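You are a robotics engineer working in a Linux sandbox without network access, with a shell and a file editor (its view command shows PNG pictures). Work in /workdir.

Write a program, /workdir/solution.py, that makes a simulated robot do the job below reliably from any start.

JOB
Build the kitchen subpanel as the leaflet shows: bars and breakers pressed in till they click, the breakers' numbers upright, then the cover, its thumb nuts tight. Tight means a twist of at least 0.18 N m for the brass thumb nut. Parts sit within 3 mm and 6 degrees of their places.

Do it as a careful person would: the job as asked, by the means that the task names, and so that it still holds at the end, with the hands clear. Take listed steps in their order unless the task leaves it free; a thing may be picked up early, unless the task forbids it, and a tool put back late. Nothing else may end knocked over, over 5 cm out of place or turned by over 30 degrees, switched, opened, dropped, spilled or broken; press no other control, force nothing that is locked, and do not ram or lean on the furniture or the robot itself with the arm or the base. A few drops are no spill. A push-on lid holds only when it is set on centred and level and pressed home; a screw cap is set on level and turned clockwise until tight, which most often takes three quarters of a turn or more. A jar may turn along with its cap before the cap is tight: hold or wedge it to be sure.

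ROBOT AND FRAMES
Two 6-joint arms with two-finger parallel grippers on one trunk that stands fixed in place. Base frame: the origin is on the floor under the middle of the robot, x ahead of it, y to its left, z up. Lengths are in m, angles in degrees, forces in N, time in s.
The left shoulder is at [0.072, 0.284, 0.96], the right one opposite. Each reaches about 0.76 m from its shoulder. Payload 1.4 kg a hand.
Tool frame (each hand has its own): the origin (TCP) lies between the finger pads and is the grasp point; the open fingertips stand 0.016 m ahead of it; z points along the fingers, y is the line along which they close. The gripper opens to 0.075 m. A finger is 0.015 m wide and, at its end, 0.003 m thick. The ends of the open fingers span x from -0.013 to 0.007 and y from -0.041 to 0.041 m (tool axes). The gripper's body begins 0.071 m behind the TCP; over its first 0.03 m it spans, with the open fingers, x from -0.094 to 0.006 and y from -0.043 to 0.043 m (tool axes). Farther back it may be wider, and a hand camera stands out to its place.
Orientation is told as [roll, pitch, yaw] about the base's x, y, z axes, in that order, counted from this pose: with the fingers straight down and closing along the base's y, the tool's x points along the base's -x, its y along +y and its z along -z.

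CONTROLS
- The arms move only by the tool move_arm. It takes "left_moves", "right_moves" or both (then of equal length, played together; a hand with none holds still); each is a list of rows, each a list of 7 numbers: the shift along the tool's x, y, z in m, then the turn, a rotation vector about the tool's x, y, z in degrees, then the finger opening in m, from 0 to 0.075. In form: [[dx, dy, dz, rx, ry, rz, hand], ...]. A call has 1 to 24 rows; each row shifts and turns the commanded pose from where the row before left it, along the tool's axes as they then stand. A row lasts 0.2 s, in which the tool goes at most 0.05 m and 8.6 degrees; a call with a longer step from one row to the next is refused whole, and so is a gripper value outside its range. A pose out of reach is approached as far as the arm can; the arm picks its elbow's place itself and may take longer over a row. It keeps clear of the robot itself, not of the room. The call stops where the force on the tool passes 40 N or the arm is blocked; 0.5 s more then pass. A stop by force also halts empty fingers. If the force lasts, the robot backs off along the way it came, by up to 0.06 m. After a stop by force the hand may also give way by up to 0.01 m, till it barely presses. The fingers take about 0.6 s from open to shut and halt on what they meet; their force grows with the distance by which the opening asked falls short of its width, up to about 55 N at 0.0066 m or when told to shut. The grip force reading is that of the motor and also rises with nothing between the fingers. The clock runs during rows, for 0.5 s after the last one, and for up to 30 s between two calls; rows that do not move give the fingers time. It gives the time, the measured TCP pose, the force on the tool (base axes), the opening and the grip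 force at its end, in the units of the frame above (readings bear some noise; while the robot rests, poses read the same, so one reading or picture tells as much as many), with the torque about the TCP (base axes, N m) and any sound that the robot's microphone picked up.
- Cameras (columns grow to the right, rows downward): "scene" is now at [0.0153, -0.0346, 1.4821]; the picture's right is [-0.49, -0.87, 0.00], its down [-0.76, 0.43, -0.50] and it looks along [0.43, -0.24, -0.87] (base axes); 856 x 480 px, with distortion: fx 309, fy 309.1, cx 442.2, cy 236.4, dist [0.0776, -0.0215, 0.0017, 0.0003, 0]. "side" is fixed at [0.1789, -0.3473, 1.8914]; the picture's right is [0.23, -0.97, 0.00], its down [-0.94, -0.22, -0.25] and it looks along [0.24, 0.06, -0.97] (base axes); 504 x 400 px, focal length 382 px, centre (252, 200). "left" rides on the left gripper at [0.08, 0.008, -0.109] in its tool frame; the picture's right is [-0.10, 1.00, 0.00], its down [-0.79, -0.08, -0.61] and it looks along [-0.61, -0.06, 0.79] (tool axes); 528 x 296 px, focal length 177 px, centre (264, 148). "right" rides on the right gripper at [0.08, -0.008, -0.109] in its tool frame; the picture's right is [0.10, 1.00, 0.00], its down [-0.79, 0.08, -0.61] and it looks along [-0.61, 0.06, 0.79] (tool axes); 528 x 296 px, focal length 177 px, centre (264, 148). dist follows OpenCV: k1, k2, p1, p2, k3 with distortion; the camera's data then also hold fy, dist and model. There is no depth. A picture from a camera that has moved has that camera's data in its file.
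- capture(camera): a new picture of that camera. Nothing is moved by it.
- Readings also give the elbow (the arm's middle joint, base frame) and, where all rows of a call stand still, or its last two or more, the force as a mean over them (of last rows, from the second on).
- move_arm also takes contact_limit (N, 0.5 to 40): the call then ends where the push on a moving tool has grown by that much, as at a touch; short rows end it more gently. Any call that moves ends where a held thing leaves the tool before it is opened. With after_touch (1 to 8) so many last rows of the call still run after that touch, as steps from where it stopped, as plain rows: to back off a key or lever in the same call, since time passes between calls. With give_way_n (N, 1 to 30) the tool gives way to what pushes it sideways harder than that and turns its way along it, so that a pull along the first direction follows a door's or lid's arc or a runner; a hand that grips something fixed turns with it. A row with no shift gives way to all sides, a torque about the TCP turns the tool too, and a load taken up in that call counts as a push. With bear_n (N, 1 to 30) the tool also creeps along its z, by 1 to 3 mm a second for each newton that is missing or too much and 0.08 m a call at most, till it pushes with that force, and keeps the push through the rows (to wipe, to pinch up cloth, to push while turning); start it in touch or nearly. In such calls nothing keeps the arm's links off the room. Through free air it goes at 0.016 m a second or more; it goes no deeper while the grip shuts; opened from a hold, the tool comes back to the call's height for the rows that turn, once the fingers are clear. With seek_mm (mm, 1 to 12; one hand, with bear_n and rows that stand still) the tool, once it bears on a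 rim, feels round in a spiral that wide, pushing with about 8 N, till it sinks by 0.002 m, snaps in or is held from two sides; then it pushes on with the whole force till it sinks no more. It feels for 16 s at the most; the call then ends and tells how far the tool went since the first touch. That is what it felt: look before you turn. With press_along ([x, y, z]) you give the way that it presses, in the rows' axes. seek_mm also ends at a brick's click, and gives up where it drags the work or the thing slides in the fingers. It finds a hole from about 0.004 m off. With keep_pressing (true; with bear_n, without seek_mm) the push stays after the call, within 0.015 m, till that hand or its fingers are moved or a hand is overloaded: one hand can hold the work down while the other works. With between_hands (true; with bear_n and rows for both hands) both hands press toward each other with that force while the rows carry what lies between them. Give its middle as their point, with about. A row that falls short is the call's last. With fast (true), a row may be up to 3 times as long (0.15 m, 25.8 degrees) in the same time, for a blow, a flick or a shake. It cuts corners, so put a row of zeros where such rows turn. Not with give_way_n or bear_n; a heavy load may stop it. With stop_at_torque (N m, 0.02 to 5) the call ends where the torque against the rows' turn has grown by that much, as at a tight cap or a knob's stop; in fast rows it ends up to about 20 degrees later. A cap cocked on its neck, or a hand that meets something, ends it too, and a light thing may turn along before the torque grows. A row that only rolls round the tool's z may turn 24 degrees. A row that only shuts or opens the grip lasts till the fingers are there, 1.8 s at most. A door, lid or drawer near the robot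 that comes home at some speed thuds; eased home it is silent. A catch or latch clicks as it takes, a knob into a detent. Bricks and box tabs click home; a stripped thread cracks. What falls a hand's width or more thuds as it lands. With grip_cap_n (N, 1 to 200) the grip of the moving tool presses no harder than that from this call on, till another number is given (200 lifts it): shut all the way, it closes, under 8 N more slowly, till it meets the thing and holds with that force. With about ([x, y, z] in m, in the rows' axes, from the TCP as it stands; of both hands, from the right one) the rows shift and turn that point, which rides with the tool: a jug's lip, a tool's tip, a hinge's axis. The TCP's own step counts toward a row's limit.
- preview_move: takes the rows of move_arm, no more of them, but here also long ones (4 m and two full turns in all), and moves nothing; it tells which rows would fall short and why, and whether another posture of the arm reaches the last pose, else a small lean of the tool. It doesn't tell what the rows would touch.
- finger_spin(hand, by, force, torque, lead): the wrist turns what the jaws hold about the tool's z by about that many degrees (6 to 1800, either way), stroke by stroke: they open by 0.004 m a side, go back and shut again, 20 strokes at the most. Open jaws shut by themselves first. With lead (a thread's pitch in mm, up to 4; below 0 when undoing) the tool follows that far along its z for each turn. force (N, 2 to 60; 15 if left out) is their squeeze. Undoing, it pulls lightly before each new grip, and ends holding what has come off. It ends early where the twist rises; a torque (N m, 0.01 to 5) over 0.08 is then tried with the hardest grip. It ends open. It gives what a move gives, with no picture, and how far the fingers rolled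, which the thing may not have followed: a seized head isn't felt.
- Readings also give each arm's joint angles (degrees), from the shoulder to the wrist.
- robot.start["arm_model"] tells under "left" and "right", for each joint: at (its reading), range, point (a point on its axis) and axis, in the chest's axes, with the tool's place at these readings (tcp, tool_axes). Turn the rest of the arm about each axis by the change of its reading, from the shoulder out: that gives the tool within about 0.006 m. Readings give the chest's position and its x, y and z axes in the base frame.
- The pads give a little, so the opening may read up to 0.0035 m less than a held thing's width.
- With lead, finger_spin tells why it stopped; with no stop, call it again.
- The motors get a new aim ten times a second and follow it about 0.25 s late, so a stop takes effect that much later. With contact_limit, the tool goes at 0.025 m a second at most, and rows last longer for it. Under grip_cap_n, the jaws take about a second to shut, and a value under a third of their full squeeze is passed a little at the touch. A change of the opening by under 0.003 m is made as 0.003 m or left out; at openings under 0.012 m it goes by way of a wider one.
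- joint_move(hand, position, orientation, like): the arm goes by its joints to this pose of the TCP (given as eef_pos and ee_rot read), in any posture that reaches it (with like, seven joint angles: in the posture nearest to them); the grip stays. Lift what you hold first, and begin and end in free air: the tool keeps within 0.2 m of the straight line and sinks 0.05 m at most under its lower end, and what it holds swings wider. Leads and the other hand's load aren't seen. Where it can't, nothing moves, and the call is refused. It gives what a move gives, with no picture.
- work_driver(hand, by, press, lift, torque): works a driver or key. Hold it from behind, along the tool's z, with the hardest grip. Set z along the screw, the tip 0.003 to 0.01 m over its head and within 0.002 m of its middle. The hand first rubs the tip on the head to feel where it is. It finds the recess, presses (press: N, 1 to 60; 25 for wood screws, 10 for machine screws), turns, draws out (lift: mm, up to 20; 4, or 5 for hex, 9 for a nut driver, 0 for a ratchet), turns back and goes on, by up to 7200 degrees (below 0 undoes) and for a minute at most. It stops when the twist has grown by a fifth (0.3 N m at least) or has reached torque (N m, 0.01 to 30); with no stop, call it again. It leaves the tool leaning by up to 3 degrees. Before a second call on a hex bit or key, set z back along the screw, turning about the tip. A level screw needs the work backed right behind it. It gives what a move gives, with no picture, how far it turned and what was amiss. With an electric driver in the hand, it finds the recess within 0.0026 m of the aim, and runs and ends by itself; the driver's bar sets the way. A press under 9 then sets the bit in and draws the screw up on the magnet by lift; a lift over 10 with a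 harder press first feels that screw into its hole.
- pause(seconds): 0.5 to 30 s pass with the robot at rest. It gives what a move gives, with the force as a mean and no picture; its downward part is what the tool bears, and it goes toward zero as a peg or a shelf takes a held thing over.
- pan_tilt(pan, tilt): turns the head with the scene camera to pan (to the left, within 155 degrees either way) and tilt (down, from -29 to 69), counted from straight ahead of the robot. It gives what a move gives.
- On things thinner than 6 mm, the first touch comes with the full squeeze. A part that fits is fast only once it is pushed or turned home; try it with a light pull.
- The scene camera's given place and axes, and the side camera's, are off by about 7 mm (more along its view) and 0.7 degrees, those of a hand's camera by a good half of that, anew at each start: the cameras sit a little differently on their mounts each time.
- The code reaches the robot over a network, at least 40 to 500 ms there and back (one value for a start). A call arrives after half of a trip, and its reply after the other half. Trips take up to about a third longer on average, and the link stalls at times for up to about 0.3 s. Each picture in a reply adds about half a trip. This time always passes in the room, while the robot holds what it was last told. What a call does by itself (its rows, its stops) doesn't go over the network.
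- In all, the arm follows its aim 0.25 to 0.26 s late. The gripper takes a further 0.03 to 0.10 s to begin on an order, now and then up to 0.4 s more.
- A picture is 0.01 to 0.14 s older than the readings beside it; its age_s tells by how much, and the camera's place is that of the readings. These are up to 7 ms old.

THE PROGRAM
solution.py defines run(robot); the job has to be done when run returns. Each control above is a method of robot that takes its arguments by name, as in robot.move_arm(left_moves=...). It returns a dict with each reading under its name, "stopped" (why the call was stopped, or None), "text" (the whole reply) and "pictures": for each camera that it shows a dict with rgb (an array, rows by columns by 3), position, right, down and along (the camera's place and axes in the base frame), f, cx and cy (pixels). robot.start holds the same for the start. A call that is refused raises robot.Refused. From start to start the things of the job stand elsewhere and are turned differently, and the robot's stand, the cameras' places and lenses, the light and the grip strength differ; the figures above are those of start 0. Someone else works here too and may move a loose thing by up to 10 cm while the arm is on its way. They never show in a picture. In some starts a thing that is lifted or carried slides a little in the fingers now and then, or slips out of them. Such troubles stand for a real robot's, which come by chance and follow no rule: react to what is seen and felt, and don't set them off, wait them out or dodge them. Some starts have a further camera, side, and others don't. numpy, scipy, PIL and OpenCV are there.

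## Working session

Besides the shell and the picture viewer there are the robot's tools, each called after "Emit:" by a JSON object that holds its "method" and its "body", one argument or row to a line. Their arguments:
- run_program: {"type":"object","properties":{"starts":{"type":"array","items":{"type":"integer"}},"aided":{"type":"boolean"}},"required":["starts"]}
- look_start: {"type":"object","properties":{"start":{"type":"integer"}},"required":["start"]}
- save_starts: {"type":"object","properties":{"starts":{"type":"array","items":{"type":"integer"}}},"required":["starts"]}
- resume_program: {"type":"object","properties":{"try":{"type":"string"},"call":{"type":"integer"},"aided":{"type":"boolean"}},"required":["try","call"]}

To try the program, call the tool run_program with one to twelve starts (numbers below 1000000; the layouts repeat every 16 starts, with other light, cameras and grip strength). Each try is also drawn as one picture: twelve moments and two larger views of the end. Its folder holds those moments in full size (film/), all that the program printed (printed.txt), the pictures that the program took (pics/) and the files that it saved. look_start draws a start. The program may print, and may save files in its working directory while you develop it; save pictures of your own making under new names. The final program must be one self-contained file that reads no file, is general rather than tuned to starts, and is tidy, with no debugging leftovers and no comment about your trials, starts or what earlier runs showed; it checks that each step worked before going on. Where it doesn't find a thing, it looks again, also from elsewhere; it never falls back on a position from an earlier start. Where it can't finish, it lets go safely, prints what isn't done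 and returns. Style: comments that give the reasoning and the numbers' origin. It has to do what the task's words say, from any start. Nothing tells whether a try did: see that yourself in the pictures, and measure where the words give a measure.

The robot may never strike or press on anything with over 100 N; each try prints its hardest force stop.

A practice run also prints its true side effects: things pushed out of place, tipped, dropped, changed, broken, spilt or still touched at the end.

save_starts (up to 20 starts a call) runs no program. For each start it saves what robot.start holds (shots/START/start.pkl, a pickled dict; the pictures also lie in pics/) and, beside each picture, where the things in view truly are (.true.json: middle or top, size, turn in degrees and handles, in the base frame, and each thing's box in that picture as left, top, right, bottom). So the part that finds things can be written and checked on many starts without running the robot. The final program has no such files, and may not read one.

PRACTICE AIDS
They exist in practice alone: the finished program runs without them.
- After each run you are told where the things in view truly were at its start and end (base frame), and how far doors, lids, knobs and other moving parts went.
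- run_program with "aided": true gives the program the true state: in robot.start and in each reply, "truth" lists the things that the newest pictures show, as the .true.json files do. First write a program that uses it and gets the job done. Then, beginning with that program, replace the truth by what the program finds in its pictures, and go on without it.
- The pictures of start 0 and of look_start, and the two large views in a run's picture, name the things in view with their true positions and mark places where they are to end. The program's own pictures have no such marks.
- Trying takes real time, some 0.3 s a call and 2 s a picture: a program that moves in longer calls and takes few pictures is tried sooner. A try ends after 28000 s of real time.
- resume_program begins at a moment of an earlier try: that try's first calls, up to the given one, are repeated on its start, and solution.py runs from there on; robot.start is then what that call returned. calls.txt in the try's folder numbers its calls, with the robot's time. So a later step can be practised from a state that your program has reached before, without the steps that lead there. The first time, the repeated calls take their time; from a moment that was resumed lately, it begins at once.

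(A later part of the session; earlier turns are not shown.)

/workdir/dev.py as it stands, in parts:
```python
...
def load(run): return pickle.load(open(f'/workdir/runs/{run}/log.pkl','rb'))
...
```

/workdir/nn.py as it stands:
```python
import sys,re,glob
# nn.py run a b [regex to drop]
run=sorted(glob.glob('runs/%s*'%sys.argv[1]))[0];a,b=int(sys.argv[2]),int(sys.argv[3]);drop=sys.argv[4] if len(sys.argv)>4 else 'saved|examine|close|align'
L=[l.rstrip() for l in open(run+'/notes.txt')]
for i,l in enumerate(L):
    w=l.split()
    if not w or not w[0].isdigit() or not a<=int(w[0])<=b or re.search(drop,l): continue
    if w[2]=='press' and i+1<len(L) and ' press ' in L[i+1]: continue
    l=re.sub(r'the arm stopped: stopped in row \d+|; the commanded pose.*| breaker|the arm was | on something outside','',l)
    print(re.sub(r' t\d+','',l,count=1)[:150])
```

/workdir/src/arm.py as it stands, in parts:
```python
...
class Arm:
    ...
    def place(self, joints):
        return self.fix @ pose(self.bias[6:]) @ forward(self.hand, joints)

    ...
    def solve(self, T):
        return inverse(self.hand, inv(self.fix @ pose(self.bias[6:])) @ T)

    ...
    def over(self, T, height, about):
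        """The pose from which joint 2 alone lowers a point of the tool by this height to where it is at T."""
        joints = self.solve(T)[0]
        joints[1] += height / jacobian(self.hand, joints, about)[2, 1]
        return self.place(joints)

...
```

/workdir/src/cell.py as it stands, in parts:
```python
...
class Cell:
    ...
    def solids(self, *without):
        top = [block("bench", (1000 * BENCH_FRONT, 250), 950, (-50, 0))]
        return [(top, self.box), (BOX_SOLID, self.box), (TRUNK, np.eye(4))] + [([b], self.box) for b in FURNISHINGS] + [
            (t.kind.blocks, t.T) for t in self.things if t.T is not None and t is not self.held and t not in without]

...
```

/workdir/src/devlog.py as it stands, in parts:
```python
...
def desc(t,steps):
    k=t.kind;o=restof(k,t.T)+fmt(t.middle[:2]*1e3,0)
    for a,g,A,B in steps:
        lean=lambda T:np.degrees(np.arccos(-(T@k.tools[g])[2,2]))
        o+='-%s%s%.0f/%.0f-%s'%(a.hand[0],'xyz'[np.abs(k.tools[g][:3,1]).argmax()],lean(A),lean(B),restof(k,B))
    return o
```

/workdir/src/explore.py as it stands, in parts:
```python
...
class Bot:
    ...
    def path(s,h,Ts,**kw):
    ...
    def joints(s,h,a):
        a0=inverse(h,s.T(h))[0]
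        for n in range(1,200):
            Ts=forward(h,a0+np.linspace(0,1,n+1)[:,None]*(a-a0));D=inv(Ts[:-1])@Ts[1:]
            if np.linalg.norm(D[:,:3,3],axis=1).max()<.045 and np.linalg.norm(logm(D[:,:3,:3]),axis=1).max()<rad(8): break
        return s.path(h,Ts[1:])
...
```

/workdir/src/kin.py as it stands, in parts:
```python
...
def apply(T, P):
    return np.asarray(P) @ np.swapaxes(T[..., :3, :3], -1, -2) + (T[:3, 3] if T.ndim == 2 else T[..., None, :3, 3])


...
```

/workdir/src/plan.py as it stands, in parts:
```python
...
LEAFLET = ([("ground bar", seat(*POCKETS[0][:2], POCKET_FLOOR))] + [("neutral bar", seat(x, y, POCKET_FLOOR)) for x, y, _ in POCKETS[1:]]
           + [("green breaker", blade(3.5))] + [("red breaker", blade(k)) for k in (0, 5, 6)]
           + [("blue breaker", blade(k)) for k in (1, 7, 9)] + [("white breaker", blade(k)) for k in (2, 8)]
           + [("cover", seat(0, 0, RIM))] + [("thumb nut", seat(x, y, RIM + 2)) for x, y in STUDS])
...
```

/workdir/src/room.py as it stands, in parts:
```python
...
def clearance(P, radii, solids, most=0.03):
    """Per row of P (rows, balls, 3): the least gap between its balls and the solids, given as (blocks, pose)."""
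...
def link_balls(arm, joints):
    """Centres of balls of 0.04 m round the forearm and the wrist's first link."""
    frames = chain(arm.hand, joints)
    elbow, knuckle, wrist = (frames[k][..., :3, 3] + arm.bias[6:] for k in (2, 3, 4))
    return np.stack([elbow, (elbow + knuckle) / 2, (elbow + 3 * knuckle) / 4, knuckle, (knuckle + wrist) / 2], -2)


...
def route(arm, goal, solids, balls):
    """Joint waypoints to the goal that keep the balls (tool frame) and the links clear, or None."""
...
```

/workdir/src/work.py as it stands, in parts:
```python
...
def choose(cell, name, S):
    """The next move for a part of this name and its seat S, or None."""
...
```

View /workdir/start0/pics/000_scene.png

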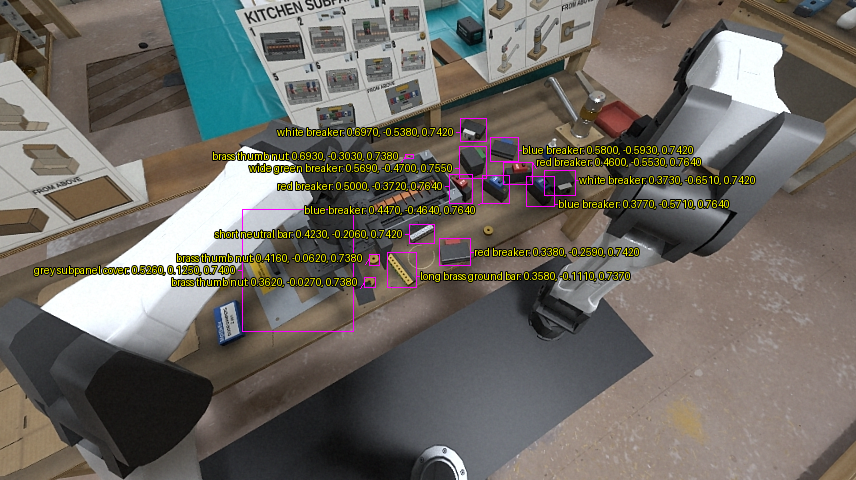

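```bash
cd /workdir && python ev.py 038 | cut -c1-2600; ls runs/038_start16 | head; ls runs/038_start16/pics | head -5; ls runs/038_start16/pics | wc -l
```

```text
038_start16 42:GRSlz20/70Erx60/34U d 61:GRErx60/34U s dx3 P23* 140:NEUry40/40Urx0/0U s 152:!grasp doesn't suit placex30 210:FAILED 215:NEUrx7/0U 224:NEUry21/50Urx0/0U 233:NEUrx53/50Urx0/0U 242:NEUrx44/30U 251:NEUrx51/40Ux2 269:NEUrx53/40U 278:NEUlx54/40Urx0/0U 288:NESry38/40Urx0/0U 293:replan 293:NEUrx9/0U 302:NEUry19/40Urx0/0U 311:NESry22/50Urx0/0U 320:NEUrx45/40U 329:NEUrx43/30Ux2 347:NEUrx51/40Ux2 365:NEUrx54/40U 374:NEUlx53/40Urx0/0U 378:replan 378:NEUly56/40Urx10/10U 387:NESrx74/40Urx0/0U 398:NEUlx33/20Urx0/0U 408:NEUlx37/20Urx0/0U 417:NEUlx36/20Urx0/0U 420:replan 420:NEUly43/50Urx10/10U 429:NEUlx38/20Urx10/10U 438:NESrx83/40Urx10/10U 449:NEUlx47/50Urx10/10U 459:NESrz54/50Erx50/40U 470:NEUry19/40Urx10/10U 479:FAILED 484:GRSrz50/50Srx50/40Ury30/30U d 503:NEUrx15/10U 512:strayed 512:GRSrx50/40Ury30/30U d 530:GRUry30/30U d P19* 571:REUry0/0Ury30/30U d 589:REUry30/30U dx2 P22* 634:REUrx10/10Ury20/20U d 652:REUry20/20U d P24* 690:RESrz30/60Ery40/50U d 708:REEry40/50U d P10* 741:BLUry0/0Ury30/30U 744:replan 744:BLUry30/30U d P18* 786:BLUry0/0Ury20/20U 789:replan 789:BLUry20/20U d P20* 826:dragx2 852:BLSrz50/50Srx50/40Ury20/20U d 874:BLSrx50/40Ury20/20U 877:replan 877:BLSrx50/40Ury20/20U d 897:BLUry20/20U dx2 P20* 947:WHSrx50/40Ury30/30U d 964:WHUry30/30U s dx2 P18* 1053:dragx3 1087:WHSrx50/40Ury20/20U d 1108:WHUry20/20U s dx2 P20* 1169:end 

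038_start17 38:drag 48:GRSlz20/70Erx30/61U d 72:GRErx30/61U dx3 128:!bar doesn't find its pocket s d 139:GRErx30/61U dx3 184:!bar doesn't find its pocket d 194:GRErx30/61U dx3 233:!bar doesn't find its pocket d 243:GRErx30/61U dx3 284:!bar doesn't find its pocket d 295:GRElx60/36U s 308:!grasp doesn't suit place d 320:GRElx60/36U d P11 355:blocked 356:NOTFAST 364:strayed 364:NOMOVE 382:strayed 382:NOMOVE 399:strayed 399:NOMOVE 416:strayed 416:FAILED 416:NESly70/20Ulx20/20U 426:strayed 426:NESlz60/30Erx50/40U 429:replan 429:NESly70/20Ulx20/20U 438:strayed 438:NESly70/20Ulx20/20U 447:strayed 447:NEUlx20/20U 450:replan 450:NESly70/20Ulx20/20U 459:strayed 459:NESly70/20Ulx20/20U 468:strayed 468:NESlz41/30Erx50/40U 471:replan 471:NEUlx20/20U 480:!fingers missed 482:NEUlx20/20U 485:replan 485:NESlz60/30Erx50/40U d 503:NEErx50/40U d P15* 541:NESly50/50Slz30/60Elx50/40U d 558:NESlz30/60Elx50/40U d 575:NEElx50/40U d s 599:!stopped in row 2 (left hand): th s d 609:NEElx50/40U d P16* 645:drag 664:strayed 664:dragx2 687:strayed 687:drag 708:strayed 708:dragx2 741:strayed 741:drag 752:GRSrz50/50Slx50/40Uly40/40U d 775:GRSlx50/40Uly40/40U 779:replan 779:GRSlx50/40Uly40/40U d 796:GRUly40/40U dx3 845:!breaker doesn't find its pla d 857:GRUly60/60U dx3 901:!breaker doesn't find its pla d 913:GRUly30/30U dx3 964:!breaker doesn't find its pla d 974:GRUly60/60U dx3 1013:!breaker doesn't find its pla d 1024:GRUly30/30U dx3 1067:!breaker doesn't find its pla d 1079:GRUly60/60U dx3 1113:!breaker doesn't find its pla d 1124:GRUly60/60U dx3 1157:!breaker doesn't find its pla 1159:!no clear way for armx13 1183:FAILED 1188:RESrx30/60Uly30/30U d 1207:REUly30/30U 1217:strayed 1217:RESrx10/10Slx50/40Uly30/30U 1221:replan 1221:RESrz0/0Srx40/50Uly30/30U 1230:!no clear way for arm d 1240:RESrz10/10Srx40/50Uly30/30U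 d 1258:RESrx40/50Uly30/30U d 1278:REUly30/30U 1282:replan 1282:RESrz20/70Ely30/60U d 1300:REEly30/60U 1310:strayed 1310:RESrz10/10Srx40/50Uly60/60U d 1327:RESrx50/40Uly30/30U 1330:replan 1330:RESrx50/40Uly30/30U d 1347:REUly30/30U 1375:strayedx3 1409:REUly30/30U 1419:strayed 1419:RESrx40/50Uly30/30U 1423:replan 1423:REElz64/30Ely40/50U 1427:replan 1427:RESrx50/40Ury60/60U d 1445:REUry60/60U dx2 s d 1499:!breaker doesn't find its pla s d 1515:REUry60/60U dx3 1567:!breaker doesn't find its pla d 1580:RESrz50/40Ely40/50U d 1599:REEly30/60U dx3 s 1640:!breaker doesn't find its pla s d 1651:REEly30/60Uly30/30U d 1669:REUly30/30U 1679:!stopped in row 1 (left hand): th 1687:strayed 1687:REUly30/30U dx2 P18* 1734:REUry30/30U dx3 1790:!breaker doesn't find its pla d 1801:REUry30/30U d

038_start18 39:GRUrx40/41U dx2 P15 90:blocked 91:NOTFAST 98:strayed P16 112:blocked 113:NOTFAST 120:strayed 120:GRUrx59/30Erx40/51U 123:replan 123:NOMOVE 140:strayed 140:NOMOVE 157:strayed 157:NOMOVE 174:strayed 174:FAILED 174:NEUlx20/20U sx2 d sx3 d s d 247:!bar doesn't find its pocket 249:!grasp doesn't suit placex29 305:FAILED 310:NEUrx28/30U 319:NEUrx13/50U 328:NEUrx15/50U 337:NEErx19/50U 346:NEErx25/60U 355:NEUlx30/30Urx10/10U 364:!no clear way for arm d 375:NEElx37/40U 384:strayed 384:drag 395:NEUly20/20Urx10/10U 404:strayed 404:NEUrx21/20U 414:strayedx4 465:NESlz0/0Slz30/60Elx50/40U d 483:NESlz30/60Elx50/40U d 500:NEElx50/40U dx2 P21* 562:GRSrz30/60Ery30/60U d 581:GREry30/60U d P17* 624:RESlx60/30Uly30/30U 627:replan 627:RESlx50/40Uly30/30U d 647:REUly30/30U d s d P14* 701:RESrz50/40Ely40/50U 705:replan 705:dragx3 730:RESrz50/40Ely40/50U d 747:REEly40/50U 752:replan 752:REEly50/40Ury40/40U d 772:REUry40/40U d P26* 814:RESrz50/40Ery50/40Ury30/30U 817:replan 817:drag 828:RESrz50/40Ery50/40Ury30/30U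 d 848:REEry50/40Ury30/30U s d 864:REUry30/30U d P18* 898:BLSrx50/40Uly30/30U d 918:BLUly30/30U d P25* 960:BLSrx30/60Ury30/30U 964:replan 964:BLSrx30/60Ury30/30U s d 982:BLUry30/30U d P22* 1031:BLSrz10/10Srx50/40Ury30/30U d 1048:BLSrx50/40Ury30/30U d 1065:BLUry30/30U dx3 s 1111:!breaker doesn't find its pla s d 1122:BLUry60/60U dx2 P23* 1184:WHSrx30/60Uly40/40U d 1201:WHUly40/40U s d P27 1269:blocked 1270:NOTFAST 1277:strayedx2 1277:WHSrx50/40Ury50/50U 1281:replan 1281:WHSrx50/40Ury50/50U d 1297:WHUry50/50U 1373:!breaker doesn't get between  d 1383:WHUry50/50U 1439:!breaker doesn't get between  d 1449:WHUlx44/60Uly40/40U d 1470:WHUly40/40U 1482:!fingers missed 1484:WHUly60/60U 1495:!fingers missed 1497:WHUly30/30U d P28 1556:blocked 1557:NOTFAST 1565:strayed 1565:WHUly30/30U 1620:!breaker doesn't get between  d 1630:WHUry50/50U 1694:!breaker doesn't get between  d 1705:WHUly60/60U 1756:!breaker doesn't get between  d 1766:WHUly30/30U 1802:!breaker doesn't get between  d 1813:WHUry60/60U 1879:!breaker doesn't get between  d 1890:WHUrx10/10Uly30/30U d 1908:WHUly30/30U 1949:!breaker doesn't get between  d 1960:WHUly30/30U 1996:!breaker doesn't get between  d 2008:WHUly30/30U 2068:!breaker doesn't get between  d 2079:WHUly30/30U 2129:!breaker doesn't get between  d 2140:WHUly50/50U 2188:!breaker doesn't get between  d 2198:WHUly60/60U s 2255:!breaker doesn't get between  d 2266:WHUly30/30U 2302:!breaker doesn't get between  d 2312:WHUly30/30U 2372:!breaker doesn't get between  d 2382:WHUly50/50U 2423:!breaker doesn't get between  d 2435:WHUly60/60U 2483:!break

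038_start19 41:drag 52:strayed 52:GRSrz20/70Erx60/36U d 70:GRErx60/34U s dx2 112:NOTFAST 120:strayedx2 139:GRSlz1/0Srz30/60Erx60/34U 149:strayed 149:NOMOVE 168:strayedx2 187:GRUlx27/50Urx20/25U 197:strayed 197:GRSlz35/10Srz30/60Erx60/34U 206:strayed 206:NOMOVE 225:strayedx2 244:NOMOVE 263:strayed 263:FAILED 263:NESlz30/60Elx40/50U d 282:NEElx40/50U s 294:!grasp doesn't suit place s d 306:NEElx40/50U s 317:!grasp doesn't suit place s d 330:NEUrx10/11U d P24* 366:NEUlz53/30Erx50/40U 380:strayedx3 418:NOMOVE 437:strayedx2 456:NOMOVE 475:strayed 475:NOMOVE 494:strayedx2 513:FAILED 513:GRSrz50/50Srx50/40Ury30/30U d 534:GRSrx50/40Ury30/30U d 553:GRUry30/30U d P14* 586:REUry50/50U dx3 P19 655:blocked 656:RESrz40/50Ery40/50U 660:replan 660:RESrz20/70Ery40/50U 673:!fingers missed 675:RESrx0/0Srx50/40Ury30/30U 678:replan 678:RESrz70/20Ery50/40U 689:!stopped in row 9 (right hand): t 691:RESrz40/50Ery40/50U 694:replan 694:RESrx10/10Srx50/40Ury30/30U d 712:RESrx50/40Ury30/30U d 735:REUry30/30U d P23* 784:drag 798:RESrx50/40Ury30/30U d 815:REUry30/30U d P14* 847:BLSrx0/0Srx50/40Ury40/40U 850:replan 850:BLSrz0/0Srx50/40Ury40/40U 861:!fingers missed 863:BLSrx0/0Srx50/40Ury40/40U 866:replan 866:BLSrz0/0Srx50/40Ury40/40U 877:!fingers missed 879:BLSrx0/0Srx50/40Ury40/40U 887:!stopped in row 2 (right hand): t 889:BLSrz0/0Srx50/40Ury40/40U 900:!fingers missed 902:BLSrz10/10Srx50/40Ury40/40U 906:replan 906:BLSrx0/0Srx50/40Ury40/40U 916:!fingers missed 918:BLSrz10/10Srx50/40Ury40/40U 921:replan 921:BLSrz10/10Srx50/40Ury40/40U 933:!fingers missed 935:BLSrz10/10Srx50/40Ury40/40U d 953:BLSrx50/40Ury40/40U d 976:BLUry40/40U d P17* 1022:BLSrx20/20Srx50/40Ury30/30U 1025:replan 1025:BLSrx20/20Srx40/50Ury30/30U d 1042:BLSrx40/50Ury30/30U d 1059:BLUry30/30U 1068:!stopped in row 4 (right hand): t 1076:strayed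 1076:BLUry60/60U d P19* 1112:drag 1123:BLSrz10/10Srx50/40Ury20/20U d 1140:BLSrx50/40Ury20/20U 1150:!stopped in row 5 (right hand): t 1158:strayed 1158:BLUry20/20U dx3 1201:!breaker doesn't find its pla d 1212:BLUry60/60U 1215:replan 1215:BLUry0/0Ury60/60U s d 1234:BLUry60/60U 1238:replan 1238:BLUry20/20U s d P19* 1282:WHSrx50/40Ury40/40U d 1298:WHUry40/40U s dx2 P22 1376:blocked 1377:NOTFAST 1384:strayed 1384:WHSrz20/70Ery50/40U 1387:replan 1387:WHSrx30/60Ury40/40U d 1405:WHUry40/40U 1448:!breaker doesn't get between  d 1458:WHUry40/40U 1511:!breaker doesn't get between  d 1522:WHUry30/30U 1585:!breaker doesn't get between  d 1595:WHUrx31/30Ury40/40U d 1612:WHUry40/40U s dx2 P21* 1694:WHUry30/30U d P10* 1739:end 

038_start20 40:drag 51:GRSrz30/60Erx40/50U d 70:GRErx40/50U sx3 d s d P12 133:blocked 134:NOTFAST 142:strayed 142:GRUrx48/41U 145:replan 145:NOMOVE 162:strayed 162:NOMOVE 179:strayed 179:GRSlx49/0Urx50/50U 189:strayed 189:NOMOVE 208:strayedx2 227:FAILED 227:NEUrx20/20U d s d s d 287:!bar doesn't find its pocket d 298:NEUrx20/20U dx2 P15* 343:NESrz50/40Elx50/40U 356:!no clear way for arm sx2 362:!no clear way for armx29 418:FAILED 423:GRSrz50/40Ely40/50U 437:!no clear way for armx2 d 452:GRSrx40/50Ury30/30U 455:replan 455:GRSrx50/40Ury30/30U d 478:GRUry30/30U dx3 549:!breaker doesn't find its pla d 559:GRUly60/60U dx3 635:!breaker doesn't find its pla d 646:GRUry30/30U dx3 704:!breaker doesn't find its pla d 714:GRUly60/60U dx3 780:!breaker doesn't find its pla d 790:GRUry30/30U dx3 849:!breaker doesn't find its pla 851:!no clear way for armx21 891:FAILED 901:end 

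038_start21 36:GRUlx40/41U d P11* 72:NEUlx10/10U dx3 142:!bar doesn't find its pocket d 154:NEUlx10/10U d P26* 198:NESly40/40Slz30/60Elx50/40U d 215:NESlz30/60Elx50/40U d 233:NEElx50/40U 236:replan 236:NEElx50/40Urx20/20U d 260:NEUrx20/20U d P16* 305:GRSrx50/40Uly30/30U d 324:GRUly30/30U d P22* 364:REUry0/0Uly30/30U d 382:REUly30/30U d P19* 422:RESrx50/40Ury40/40U 426:replan 426:RESrx50/40Ury40/40U d 443:REUry40/40U d P17* 490:WHSrz50/50S sx2 d 509:BLSrz50/50S 518:strayedx2 536:BLSrz50/50S 544:!no clear way for arm d 554:BLSrz50/50S 567:!no clear way for arm d 578:BLSrz50/50S 586:!no clear way for arm d 596:drag 599:BLSrz50/50S 607:!no clear way for arm d 619:BLSrz50/50S 622:replan 622:drag 634:BLSrz50/50S d 653:drag 661:!stopped in row 8 (right hand): t 663:dragx2 676:strayed 676:NOMOVE 695:strayed 695:NOMOVE 713:strayed 713:NOMOVE 731:strayed 731:FAILED 731:BLSrz40/50Ely40/50U 735:replan 735:BLSrz20/70Ely30/60U 745:!stopped in row 5 (right hand): t 753:strayed 753:BLSrx50/40Uly40/40U 756:replan 756:BLSrx50/40Uly20/20U s d 775:BLUly20/20U d P23* 817:BLSrz50/40Ery30/60U 821:replan 821:BLSrxnan/0Srx50/40Ury30/30U d 838:BLSrx50/40Ury30/30U d 855:BLUry30/30U dx2 P22* 911:BLSrx50/40Ury30/30U 914:replan 914:BLSrx50/40Ury30/30U d 931:BLUry30/30U dx3 972:!breaker doesn't find its pla d 983:BLUry60/60U 986:replan 986:BLUry0/0Ury60/60U d 1002:BLUry60/60U 1006:replan 1006:BLUry20/20U dx2 P14* 1060:WHSrz40/50Ery40/50U d 1080:WHEry40/50U dx2 P26 1164:blocked 1165:NOTFAST 1171:strayed 1171:WHSrz50/40Ery40/50U d 1190:WHEry40/50U 1247:!breaker doesn't get between  d 1258:WHEry40/50U 1321:!breaker doesn't get between  d 1332:WHEry40/50U 1392:!breaker doesn't get between  d 1402:WHSlx28/30Uly40/40U 1413:strayed 1413:WHEry30/60U 1479:!breaker doesn't get between  d 1489:WHEry70/20Uly30/30U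 d 1507:WHUly30/30U 1558:!breaker doesn't get between  d 1568:WHUly30/30U 1622:!breaker doesn't get between  d 1633:WHUly30/30U 1677:!breaker doesn't get between  d 1688:WHUly60/60U 1696:!fingers lost their hold 1697:!stopped in row 1 (left hand): th 1699:NOMOVE 1717:strayedx2 1717:WHUly40/40U 1766:!breaker doesn't get between  d 1778:WHUly30/30U 1825:!breaker doesn't get between  d 1836:WHUly60/60U 1876:!breaker doesn't get between  d 1887:WHUly30/30U 1932:!breaker doesn't get between  d 1942:WHUly60/60U 1979:!breaker doesn't get between  d 1990:WHUly30/30U 2042:!breaker doesn't get between  d 2054:WHUly60/60U 2096:!breaker doesn't get between  d 2108:WHUly30/30U 2120:!grasp doesn't suit place d 2133:WHUly60/60U 2182:!breaker doesn't get between  d 2192:WHUly30/30U 2234:!breaker doesn't

038_start22 34:dragx2 48:GRUrx10/10U d 64:drag 76:GRSrz50/40Elx30/60U d 93:GRElx30/60U dx2 sx2 148:!stopped in row 5 (left hand): th d 162:GRElx0/0Elx30/60U 171:strayedx3 203:GRSlz61/20Elx30/60U 213:strayedx4 262:GRSlz49/30Elx30/60U 272:strayed 272:GRSlz21/10Slz30/60Elx30/60U 296:strayedx2 313:NOMOVE 328:strayedx2 345:GRSlx86/20Ulx50/51U 356:strayedx2 371:NOMOVE 386:strayed 386:GRElx62/60U 397:strayedx4 446:GRElx62/60U 456:strayed 456:NOMOVE 471:strayed 471:FAILED 471:NEUlx10/10U d P16* 505:NESlz30/60Elx50/40U d 523:NEElx50/40U d P15* 561:GRUry50/50U d P22* 600:REUry0/0Uly30/30U 604:replan 604:REUry0/0Uly20/20U d 620:REUly20/20U s d P19* 658:RESrx30/60Ury40/40U 662:replan 662:RESrx30/60Ury40/40U s d 680:REUry40/40U s d P17* 732:dragx3 758:RESrx50/40Ury40/40U d 778:REUry40/40U s d P21* 827:BLUry60/60U dx2 P28* 894:BLSrz50/40Ery50/40U d 913:BLEry50/40U d P24 967:blocked 968:NOTFAST 976:strayed 976:BLUrx55/60Ury40/40U d 992:BLUry30/30U d P24* 1046:dragx3 1073:BLSrz50/40Ely30/60U d 1095:BLEly30/60U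 1101:replan 1101:BLEry40/50Ury30/30U d 1121:BLUry30/30U 1124:replan 1124:BLUry30/30U d sx2 d P22* 1179:WHSrz50/40Ely40/50U 1188:!no clear way for arm d 1200:WHSrz50/40Ely30/60U 1203:replan 1203:WHSrz10/10Srx50/40Uly40/40U d 1220:WHSrx50/40Uly40/40U s d 1237:WHUly40/40U dx2 s d 1324:!breaker doesn't find its pla s d 1336:WHUly30/30U dx3 1400:!breaker doesn't find its pla d 1411:WHUly40/40U s d P25 1468:blocked 1469:NOTFAST 1475:strayed 1475:WHUlx49/50Uly60/60U 1478:replan 1478:WHUlx32/30Uly60/60U s d 1501:WHUly60/60U 1504:replan 1504:WHUly10/10Ury60/60U d 1521:WHUry60/60U 1525:replan 1525:WHUly60/60U d s P25 1578:blocked 1579:NOTFAST 1585:strayed 1585:WHUlx21/10Uly60/60U d 1603:WHUly60/60U 1606:replan 1606:WHUly10/10Ury60/60U d 1623:WHUry60/60U 1627:replan 1627:WHUly60/60U s d P25 1686:blocked 1687:WHSrz50/40Ery50/40U d 1706:WHEry50/40U d P14* 1751:end 

038_start23 42:drag 54:GRSlz70/20Elx60/34U d 75:GRElx60/36U dx2 P15 127:blocked 128:NESly50/40Ulx0/0U 137:strayed 137:NEUlx34/0U 147:!fingers missed 149:NEUlx35/0U 158:strayed 158:dragx7 240:NESrz50/40Erx50/40Ulx20/20U d 257:NEErx50/40Ulx20/20U 266:strayedx2 283:NOMOVE 300:strayedx2 300:NEErx50/40Ulx20/20U 309:strayedx4 360:NOMOVE 377:strayedx6 411:NOMOVE 428:strayedx4 462:FAILED 462:NEErx50/40Ulx20/20U 471:strayedx2 471:NOMOVE 488:strayedx6 522:NOMOVE 539:strayedx6 573:NOMOVE 590:strayedx6 624:FAILED 624:GRUry30/30Uly30/30U 627:replan 627:GRUly60/60U 632:replan 632:GRUry30/30Uly30/30U 637:replan 637:GRUly60/60U d P22* 682:REUry0/0Uly20/20U 686:replan 686:REUry0/0Uly20/20U d 704:REUly20/20U d P19* 746:REUry10/10Uly30/30U 750:replan 750:REUry60/60U d P18* 799:dragx2 813:RESrz10/10Srx50/40Uly40/40U d 830:RESrx50/40Uly40/40U 833:replan 833:RESrx50/40Uly40/40U d 849:REUly40/40U d s dx2 P22* 942:BLSrx30/60Uly30/30U 946:replan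 946:BLSrx30/60Uly20/20U d 966:BLUly30/30U 970:replan 970:BLSrz50/40Ely40/50U 974:replan 974:BLSrz50/40Ely40/50U d 991:BLEly40/50U d P15* 1033:BLSrz50/50Srx50/40Uly40/40U d 1052:BLSrx50/40Uly40/40U 1062:!stopped in row 7 (right hand): t 1064:BLSrx40/50Uly40/40U d 1084:BLUly40/40U s d P20 1135:blocked 1136:NOTFAST 1144:strayedx3 1144:drag 1155:BLSlz10/10Slx50/40Uly40/40U d 1175:BLSlx50/40Uly40/40U d 1197:BLUly40/40U d 1239:!stopped in row 1 (left hand): th d 1249:BLUly50/50U d 1280:!stopped in row 2 (left hand): th d 1292:BLUly60/60U 1306:!stopped in row 3 (left hand): th d 1318:BLUly30/30U 1335:!stopped in row 2 (left hand): th s d 1345:BLUly60/60U 1373:!stopped in row 5 (left hand): th d 1384:BLUly30/30U 1405:!stopped in row 2 (left hand): th s d 1420:BLUly60/60U d 1456:!stopped in row 2 (left hand): th 1457:!stopped in row 1 (left hand): th 1459:NOMOVE 1475:strayedx8 1509:BLUlx32/40Uly30/30U d 1529:BLUly44/15Ery50/40Uly40/40U 1539:strayedx7 1589:BLUlx10/10Uly40/40U d 1609:BLUly40/40U 1621:!fingers missed 1623:BLUly60/60U 1634:!fingers missed 1636:BLUly30/30U 1650:!grasp doesn't suit place d 1660:BLUly60/60U s 1686:!stopped in row 2 (left hand): th s 1696:!grasp doesn't suit placex3 d 1729:BLUly30/30U 1738:strayedx2 1738:BLErz0/0Ery30/60U d 1758:BLEry30/60U 1761:replan 1761:FAILED 1762:end 

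c
calls.txt
film.png
m
notes.txt
printed.txt
solution.py
0ls: cannot access 'runs/038_start16/pics': No such file or directory
ls: cannot access 'runs/038_start16/pics': No such file or directory
```

```bash
cd /workdir && for x in "038_start18 355 376" "038_start20 343 366" "038_start20 423 452" "038_start20 845 856" "038_start21 536 556" "038_start22 1179 1200" "038_start17 1155 1163" "038_start17 1221 1240"; do echo "== $x"; python nn.py $x 'saved|align'; done; grep -h saved runs/038_start16/notes.txt | tail -1; grep -h saved runs/038_start22/notes.txt | tail -1
```

```text
== 038_start18 355 376
355 next neutral bar 3.2 0.1
355 plan neutral bar U[424 134]-lx30/30-U-rx10/10-U
359 examine neutral bar [1.88 1.14 1.88 1.18] [507] [1.00 0.79 1.00 0.79] 0 [1 -0 0 0 0 0]
359 close located 1254 0.72 [-2.7 -3.2 -1.8] [-0.0 -0.1 -0.0]
363 gripped [-1.9 -0.3 0.3 0.3 0.0 -0.0] w 13.2 of 14.0, open 28 [1 16 28]
364 carry to 0 0.0
364 SETBACK neutral bar no clear way for the arm
366 carry to 147 4.5
368 watch [24.6 8.2 30.9 3.8 -6.2 0.3] held 0.99 [-2.1 0.2 -0.9 -0.1 1.1 0.5]  43 0.22 T[6.5 -5.3 1.7]
373 down [-1.5 -1.4 0.1 0.2 -0.9 -0.1] [-1.4 -1.4 -0.2 0.2 -0.9 0.0] [-1.3 -1.4 0.2 0.2 -0.9 0.0]
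375 next neutral bar 1.6 0.0
375 plan neutral bar E[429 165]-lx37/40-U
== 038_start20 343 366
343 next neutral bar 4.6 0.1
343 plan neutral bar S[410 -50]-rz50/40-E-lx50/40-U
346 examine neutral bar [0.29 0.13 0.01 0.30] [900] [0.85 0.22 0.24 0.85] 3 [0 -2 -1 0 -0 0]
346 close located 407 0.57 [-0.7 0.9 0.1] [-0.1 -0.0 0.2]
355 gripped [-1.4 -0.8 1.9 -0.6 0.1 0.3] w 23.2 of 23.0, open 43 [0 0 20]
356 carry to 0 0.5
356 SETBACK neutral bar no clear way for the arm
358 carry to 0 0.2
360 watch [37.8 32.9 67.3 7.1 -8.8 0.5] held 0.61 [20.5 -0.1 -12.9 0.0 2.3 -0.0] slid 147 0.62 T[-12.9 -12.6 -8.5]
360 carry to 465 6.6
362 watch [-12.7 -25.4 41.9 -11.1 2.8 -0.7] held 0.89 [-12.2 -0.8 -2.8 0.1 -8.6 -0.0] slid 0 0.00 T[17.0 19.9 11.4]
362 carry to 0 0.4
362 SETBACK neutral bar no clear way for the arm
364 carry to 0 0.4
364 SETBACK neutral bar no clear way for the arm
366 carry to 0 0.4
366 SETBACK neutral bar no clear way for the arm
== 038_start20 423 452
423 next green 5.5 1.6
423 plan green S[679 -307]-rz50/40-E-ly40/50-U
426 examine green [0.72] [4312] [0.47] 0 [1 0 0 0 -0 -0]
426 close located 261 0.79 [3.5 -0.0 0.8] [0.2 0.0 -0.2]
436 gripped [1.1 0.8 2.1 -0.2 0.1 -0.6] w 44.7 of 44.3, open 64 [0 0 28]
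437 carry to 0 0.0
437 SETBACK green no clear way for the arm
439 carry to 111 4.4
439 SETBACK green no clear way for the arm
441 carry to 111 4.4
443 watch [23.8 10.7 25.8 2.3 -5.8 1.0] held 0.60 [0.4 -0.1 0.1 0.1 0.2 -0.1]  162 0.65 T[6.8 5.0 -1.4]
450 down [0.0 2.1 2.1 0.7 -0.8 0.2] [-0.4 2.4 1.5 0.6 -0.6 0.2] [-0.0 2.4 2.4 0.6 -0.8 0.3]
452 next green 3.4 0.1
452 plan green S[374 -170]-rx40/50-U-ry30/30-U
== 038_start20 845 856
845 watch [0.1 1.6 4.7 -1.4 1.6 -1.8] held 0.63 [-0.8 -0.1 0.2 0.1 0.1 -0.2]  1269 0.69 T[2.5 4.2 1.0]
848 down [7.5 5.6 24.8 -0.5 -0.2 -2.0] [7.3 5.7 23.3 -0.7 -0.2 -2.1] [7.9 5.9 26.2 -0.5 -0.7 -2.1]
849 watch [7.8 6.3 27.1 -0.5 -1.1 -2.0] held 0.65 [-0.8 -0.1 0.4 0.2 0.5 -0.2]  1270 0.70 T[2.4 4.8 0.8]
849 SETBACK green the doesn't find its place
851 carry to 0 0.0
851 SETBACK green no clear way for the arm
853 carry to 0 0.0
853 SETBACK green no clear way for the arm
855 carry to 0 0.0
855 SETBACK green no clear way for the arm
== 038_start21 536 556
536 strayed blue [8226 1246] [7738 7138] ['[141 -178 12 -41 102 -102]', '[187 -172 14 85 -12 14]']
536 next red inf inf
536 next blue 1.9 0.2
536 plan blue S[721 -195]-rz50/50-S
539 examine blue [1.19 1.16] [1908] [0.68 0.59] 0 [-1 0 5 0 -1 0]
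539 close located 380 0.62 [-0.8 2.0 -2.6] [0.3 0.3 -0.7]
543 gripped [-1.0 -0.6 0.4 0.2 -0.1 0.2] w 44.9 of 44.3, open 64 [-15 -15 18]
544 carry to 0 0.0
544 SETBACK red no clear way for the arm
546 carry to 0 0.3
548 watch [12.0 -0.2 33.1 -0.4 -2.9 -0.2] held 0.39 [1.0 -0.0 0.7 -0.0 -0.2 0.1]  129 0.61 T[-2.1 0.8 0.2]
552 down [-2.4 -0.7 -0.6 -0.4 1.0 0.0] [-1.5 -0.8 -1.4 -0.4 0.8 -0.1] [-0.5 -0.7 -1.0 -0.4 0.4 0.0]
554 next red inf inf
554 next blue 3.6 1.9
554 plan blue S[725 -199]-rz50/50-S
== 038_start22 1179 1200
1179 next white 4.3 0.2
1179 plan white S[713 -186]-rz50/40-E-ly40/50-U
1182 examine white [0.52] [2343] [0.66] 0 [3 0 -1 0 -0 0]
1182 close located 215 0.64 [-0.1 2.2 -1.0] [-0.0 0.1 -0.0]
1187 gripped [-0.9 0.9 0.4 -0.8 0.1 -0.2] w 44.7 of 44.3, open 64 [-8 -1 27]
1188 carry to 0 0.0
1188 SETBACK white no clear way for the arm
1190 carry to 0 0.1
1192 watch [12.2 1.6 36.3 0.9 -6.1 -0.1] held 0.43 [-0.3 -0.0 0.1 0.0 3.1 -0.1]  54 0.59 T[-2.0 0.2 0.4]
1198 down [1.6 2.0 1.6 0.2 -0.3 0.5] [3.0 3.0 0.2 0.3 -0.8 0.5] [3.8 2.7 1.1 0.3 -1.2 0.4]
1200 next white 4.7 0.2
1200 plan white S[466 -403]-rz50/40-E-ly30/60-U
== 038_start17 1155 1163
1156 down [10.8 -5.2 19.2 -1.1 -2.7 0.3] [11.4 -5.5 19.0 -0.8 -3.0 0.5] [12.1 -5.5 20.6 -0.9 -3.2 0.7]
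1157 watch [12.1 -5.4 20.6 -0.8 -3.2 0.7] held 0.52 [0.3 0.1 0.2 0.3 -0.4 -0.1]  805 0.39 T[-2.2 -2.4 0.3]
1157 SETBACK green the doesn't find its place
1159 carry to 0 0.0
1159 SETBACK green no clear way for the arm
1161 carry to 0 0.0
1161 SETBACK green no clear way for the arm
1163 carry to 0 0.0
1163 SETBACK green no clear way for the arm
== 038_start17 1221 1240
1221 examine red [1.60 1.61 1.60 1.61 1.60 1.61 1.61 1.60] [5798] [0.70 0.74 0.70 0.73 0.70 0.73 0.73 0.70] 5 [-7 0 -9 -9 -0 180]
1221 close  0 0.00 [0.0 0.0 0.0] [0.0 0.2 -0.4]
1221 replan [-7.3 0.0 -9.1 -9.2 -0.0 179.8] inf
1221 next red 5.1 0.2
1221 plan red S[390 -263]-rz0/0-S-rx40/50-U-ly30/30-U
1224 examine red [1.57 1.56 1.56 1.57 1.56 1.57 1.57 1.56] [6198] [0.75 0.72 0.72 0.75 0.72 0.75 0.75 0.72] 6 [-2 0 -3 -0 0 -0]
1224 close located 809 0.68 [1.3 0.9 1.6] [-0.1 -0.2 -1.0]
1229 gripped [0.2 0.5 1.7 -0.0 0.1 -0.4] w 44.6 of 44.3, open 64 [0 0 24]
1230 carry to 0 0.0
1230 SETBACK red no clear way for the arm
1232 carry to 0 0.0
1234 watch [21.4 4.4 34.6 1.1 -5.1 -0.7] held 0.76 [0.2 -0.0 -0.5 0.2 -0.6 -0.4]  882 0.59 T[-1.0 -0.6 -1.5]
1238 down [-3.2 -1.2 0.5 -0.2 1.0 0.3] [-2.7 -1.2 0.3 -0.2 0.9 0.3] [-3.0 -1.0 0.7 -0.1 1.0 0.3]
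1240 next red 5.1 0.2
1240 plan red S[500 -213]-rz10/10-S-rx40/50-U-ly30/30-U
1169 t2692 saved end cpu 914 rss 406
1751 t3216 saved end cpu 469 rss 627
```

```bash
cd /workdir && cat mm.py mx.py top.py tplan.py; ls -la runs/038_start20/c | head -5; head -c 600 runs/038_start20/calls.txt
```

```text
import sys,cv2,glob
from mont import mont
# mm.py run cols scale n...
run=sorted(glob.glob('runs/%s*'%sys.argv[1]))[0];s=float(sys.argv[3])
ims=[cv2.resize(cv2.imread('%s/m/%s.jpg'%(run,n)),None,fx=s,fy=s,interpolation=cv2.INTER_AREA) for n in sys.argv[4:]]
cv2.imwrite('v/a.png',mont(ims,int(sys.argv[2])))
import sys,cv2,glob
from mont import mont
# mx.py cols scale RUN:n ... (nearest picture at or before n)
s=float(sys.argv[2]);ims=[]
for a in sys.argv[3:]:
    r,n=a.split(':');run=sorted(glob.glob('runs/%s*'%r))[0]
    n=max(k for k in (int(f.split('/')[-1][:-4]) for f in glob.glob(run+'/m/*.jpg')) if k<=int(n))
    ims.append(cv2.resize(cv2.imread('%s/m/%d.jpg'%(run,n)),(int(1056*s),int(480*s)),interpolation=cv2.INTER_AREA))
cv2.imwrite('v/a.png',mont(ims,int(sys.argv[1])))
import sys;sys.path[:0]=['/workdir/src','/workdir']
from work import *
K=620
def px(P): P=np.atleast_2d(P);return np.c_[(0.46-P[:,1])*K,(0.80-P[:,0])*K].round().astype(np.int32)
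CO=np.indices((2,2,2)).reshape(3,-1).T
def topview(C,label='',extra=()):
    im=np.full((int(.52*K),int(1.06*K),3),235,np.uint8)
    def blocks(bl,T,col=None,fill=True):
        for b in sorted(bl,key=lambda b:apply(T,b[0]+CO*(b[1]-b[0]))[:,2].max()):
            h=cv2.convexHull(px(apply(T,b[0]+CO*(b[1]-b[0]))))
            if fill: cv2.fillConvexPoly(im,h,col or tuple(COLOURS[b[2],0][::-1]))
            else: cv2.polylines(im,[h],True,col,1)
    blocks(FURNISHINGS,C.box,(200,215,225));blocks(BOX_SOLID,C.box)
    for b in BASE.values():
        for r in (.5,.6,.7): cv2.circle(im,tuple(px(b)[0]),int(r*K),(170,170,170),1)
    for t in C.things:
        if t.T is not None and t is not C.held: blocks(t.kind.blocks,t.T);blocks(t.kind.blocks,t.T,(0,0,0),False)
    for t,T in extra: blocks(t.kind.blocks,T,(255,0,255),False)
    cv2.putText(im,label,(5,25),0,.8,(0,0,200),2);im[-1]=0;im[:,-1]=0
    return im
if __name__=='__main__':
    from tplan import load
    from mont import mont
    cv2.imwrite('v/a.png',mont([topview(load(s),s) for s in sys.argv[1:]],3))
import sys,time,os;os.environ['OPENBLAS_NUM_THREADS']='1';sys.path[:0]=['/workdir/src']
import dev,pickle
from work import *
import work
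def load(s):
    C=pickle.load(open(f'data/{s}.det','rb'))
    for a in C.arms: a.bias[:]=0;a.fix=np.eye(4)
    for t in C.things: t.mishaps=0.;t.strayed=False
    C.phantoms=[];C.arm=C.arms[0]
    return C
if __name__=='__main__':
 work.note=lambda *a,**k:None
 lo,hi=map(int,sys.argv[1].split(':'))
 for s in (sys.argv[2:]):
    C=load(s);t0=time.time();out=[];n=0
    for k,(name,S) in enumerate(LEAFLET[:hi]):
        S=C.box@S
        for it in range(12):
            cand=[t for t in C.things if t.name==name and not t.home and t.T is not None]
            if not cand: break
            t=cand[0]
            if k<lo: break
            m=choose(C,name,S)
            if m is None: out.append('NONE %s %s %s'%(name,restof(t.kind,t.T),fmt(apply(inv(C.box),t.middle)[:2]*1e3,0)));break
            u=m.args[1]
            if m.func is drag: out.append('pull %s%s'%(u.name,fmt((m.args[4]-m.args[3])[:2]*1e3,0)));u.T=m.args[2]
            elif m.args[3] is None: out.append('clear %s for %s'%(u.name,name));u.T=m.args[2][0][3];n+=1
            else: t=u;n+=len(m.args[2]);break
        if cand: t.T,t.home=S,True
    print(s,'%.0fs'%(time.time()-t0),n,out,flush=True)
total 560
drwxr-xr-x 2 agent agent  4096 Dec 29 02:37 .
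drwxr-xr-x 4 agent agent  4096 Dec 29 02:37 ..
-rw-r--r-- 1 agent agent 17285 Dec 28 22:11 121.cell
-rw-r--r-- 1 agent agent 17354 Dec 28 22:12 142.cell
1 6.9 s move_arm
2 9.8 s move_arm
3 11.0 s pan_tilt
4 11.2 s capture
5 18.2 s move_arm
6 18.3 s capture
7 23.3 s move_arm
8 23.5 s capture
9 29.0 s move_arm
10 30.1 s move_arm
11 30.2 s capture
12 32.2 s move_arm
13 32.4 s capture
14 39.4 s move_arm
15 41.1 s move_arm
16 45.0 s move_arm
17 45.1 s capture
18 49.3 s move_arm
19 49.4 s capture
20 55.0 s move_arm
21 57.0 s move_arm
22 57.1 s capture
23 63.8 s move_arm
24 65.3 s move_arm
25 66.7 s pan_tilt
26 66.9 s capture
27 71.7 s move_arm
28 71.8 s capture
29 74.2 s move_arm
30 74.3 s capture
31 78.9 s move_arm
32 84.4 s move_arm
33 85.9 s move
```

```bash
cd /workdir && cat > t1.py <<'E'
import sys,os,pickle;os.environ['OPENBLAS_NUM_THREADS']='1'
sys.path[:0]=['/workdir/src','/workdir']
from work import *
import work,room
np.set_printoptions(precision=1,suppress=True,linewidth=200)
for run,n,name,k in (('038_start18',355,'neutral bar',1),('038_start20',343,'neutral bar',2),('038_start20',423,'green breaker',3),('038_start22',1179,'white breaker',10),('038_start17',1221,'red breaker',4)):
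    C=pickle.load(open(f'runs/{run}/c/{n}.cell','rb'))
    m=choose(C,name,C.box@LEAFLET[k][1]);t=m.args[1];arm,g,T,goal=m.args[2][0];print(run,desc(t,m.args[2]))
    G=t.kind.tools[g];arm.fix=np.eye(4);arm.play=0*arm.play;arm.read=arm.solve(up(T@G,.03))[0]-arm.bias[:6];arm.width=arm.load=t.kind.widths[g]
    C.held,C.grasp=t,G
    q=arm.solve(arm.over(goal@G,.03,C.foot))[0]
    w=route(arm,q,C.solids(),C.balls(arm))
    print(np.degrees(arm.joints()),np.degrees(q),w is not None)
    if w is None:
        balls=C.balls(arm);S=C.solids()
        for h in (.08,.17):
            L=[np.clip(arm.solve(up(arm.place(x),h))[0],LOW,HIGH) for x in (arm.joints(),q)]
            marks=[arm.joints()]+L+[q];way=np.concatenate([np.linspace(a,b,8) for a,b in zip(marks,marks[1:])])
            P=apply(arm.place(way),balls[:,:3]);G_=np.array([np.minimum(clearance(P,balls[:,3],[s]),clearance(link_balls(arm,way),np.full(5,.04),[s])) for s in S])
            print(h,G_.min(0)*1e3,G_.argmin(0))
E
python t1.py
```

```text
next neutral bar 3.2 0.1
038_start18 U[424 134]-lx30/30-U-lx20/20-U
[ -2.5  45.3  13.6 -58.3 -30.   88.9] [-58.4  47.2   9.9 -62.6  30.  -91.9] True
next neutral bar 4.6 0.1
038_start20 S[411 -51]-rz50/40-E-lx50/40-U
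[  33.8   26.5   53.8 -129.9    7.1    6. ] [ 73.2  51.   -5.4 -62.8 -38.  111.5] False
0.08 [ 1.7  0.2 -0.8  1.5 13.  24.6 30.  30.  30.  30.  30.  30.  30.  30.  30.  30.  30.  30.  30.  30.  30.  30.  30.  30. ] [1 1 1 1 1 1 0 0 0 0 0 0 0 0 0 0 0 0 0 0 0 0 0 0]
0.17 [ 1.7  1.6 13.3 30.  30.  30.  30.  30.  30.  30.  30.  30.  30.  30.  30.  30.  30.  30.  30.  30.  30.  30.  30.  30. ] [1 1 1 0 0 0 0 0 0 0 0 0 0 0 0 0 0 0 0 0 0 0 0 0]
next green breaker 5.5 1.6
038_start20 S[679 -307]-rz50/40-E-ly40/50-U
[  -0.5   45.9    4.5 -100.4    3.9    3.3] [ -5.5  28.   32.  -61.1  39.8 -82.8] True
next white breaker 4.3 0.2
038_start22 S[713 -186]-rz50/40-E-ly40/50-U
[  8.6  67.  -28.8 -88.1  -0.4  -0.3] [ 61.1  62.  -29.4 -35.2 -40.   88.5] False
0.08 [  3.6   3.7   3.2  -0.7 -12.2 -15.8 -15.3 -14.4 -14.4  18.3   0.7  -3.   -2.3   6.   18.4  30.   30.   30.   28.4  18.7  12.7  12.6  12.9  13.4] [ 4  4  4  3  3  3  3  3  3  3  1 13 12 11  1  0  0  0  1  1  1  1  1  1]
0.17 [  3.6   1.7 -14.1 -23.6 -23.6 -22.1 -19.  -14.4 -14.4  12.2  30.   30.   30.   30.   30.   30.   30.   30.   30.   30.   30.   18.7   6.3  13.4] [4 4 3 3 3 3 3 3 3 3 0 0 0 0 0 0 0 0 0 0 0 1 1 1]
next red breaker 5.1 0.2
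038_start17 S[390 -263]-rz0/0-S-rx40/50-U-ly30/30-U
[  6.7  42.    4.5 -46.5  -0.   -2.2] [-41.3  51.5 -14.5 -41.5  -0.  -18.7] False
0.08 [ 7.  11.2 14.6 15.8 21.5 29.4 30.  30.  30.  30.  30.  30.  30.  30.  30.  18.5 18.5  9.7  4.5  4.3  3.9  4.1  4.6  5.4] [13 13 13 15 15 15  0  0  0  0  0  0  0  8  8  8  8  8  8  8  8  8  8  8]
0.17 [ 7.  14.7 22.6 30.  30.  30.  30.  30.  30.  30.  30.  30.  30.  30.  30.  30.  30.  30.  30.  22.3  6.4 -1.5  1.   5.4] [13 13 15  0  0  0  0  0  0  0  0  0  0  0  0  0  0  0  0  8  8  8  8  8]
```

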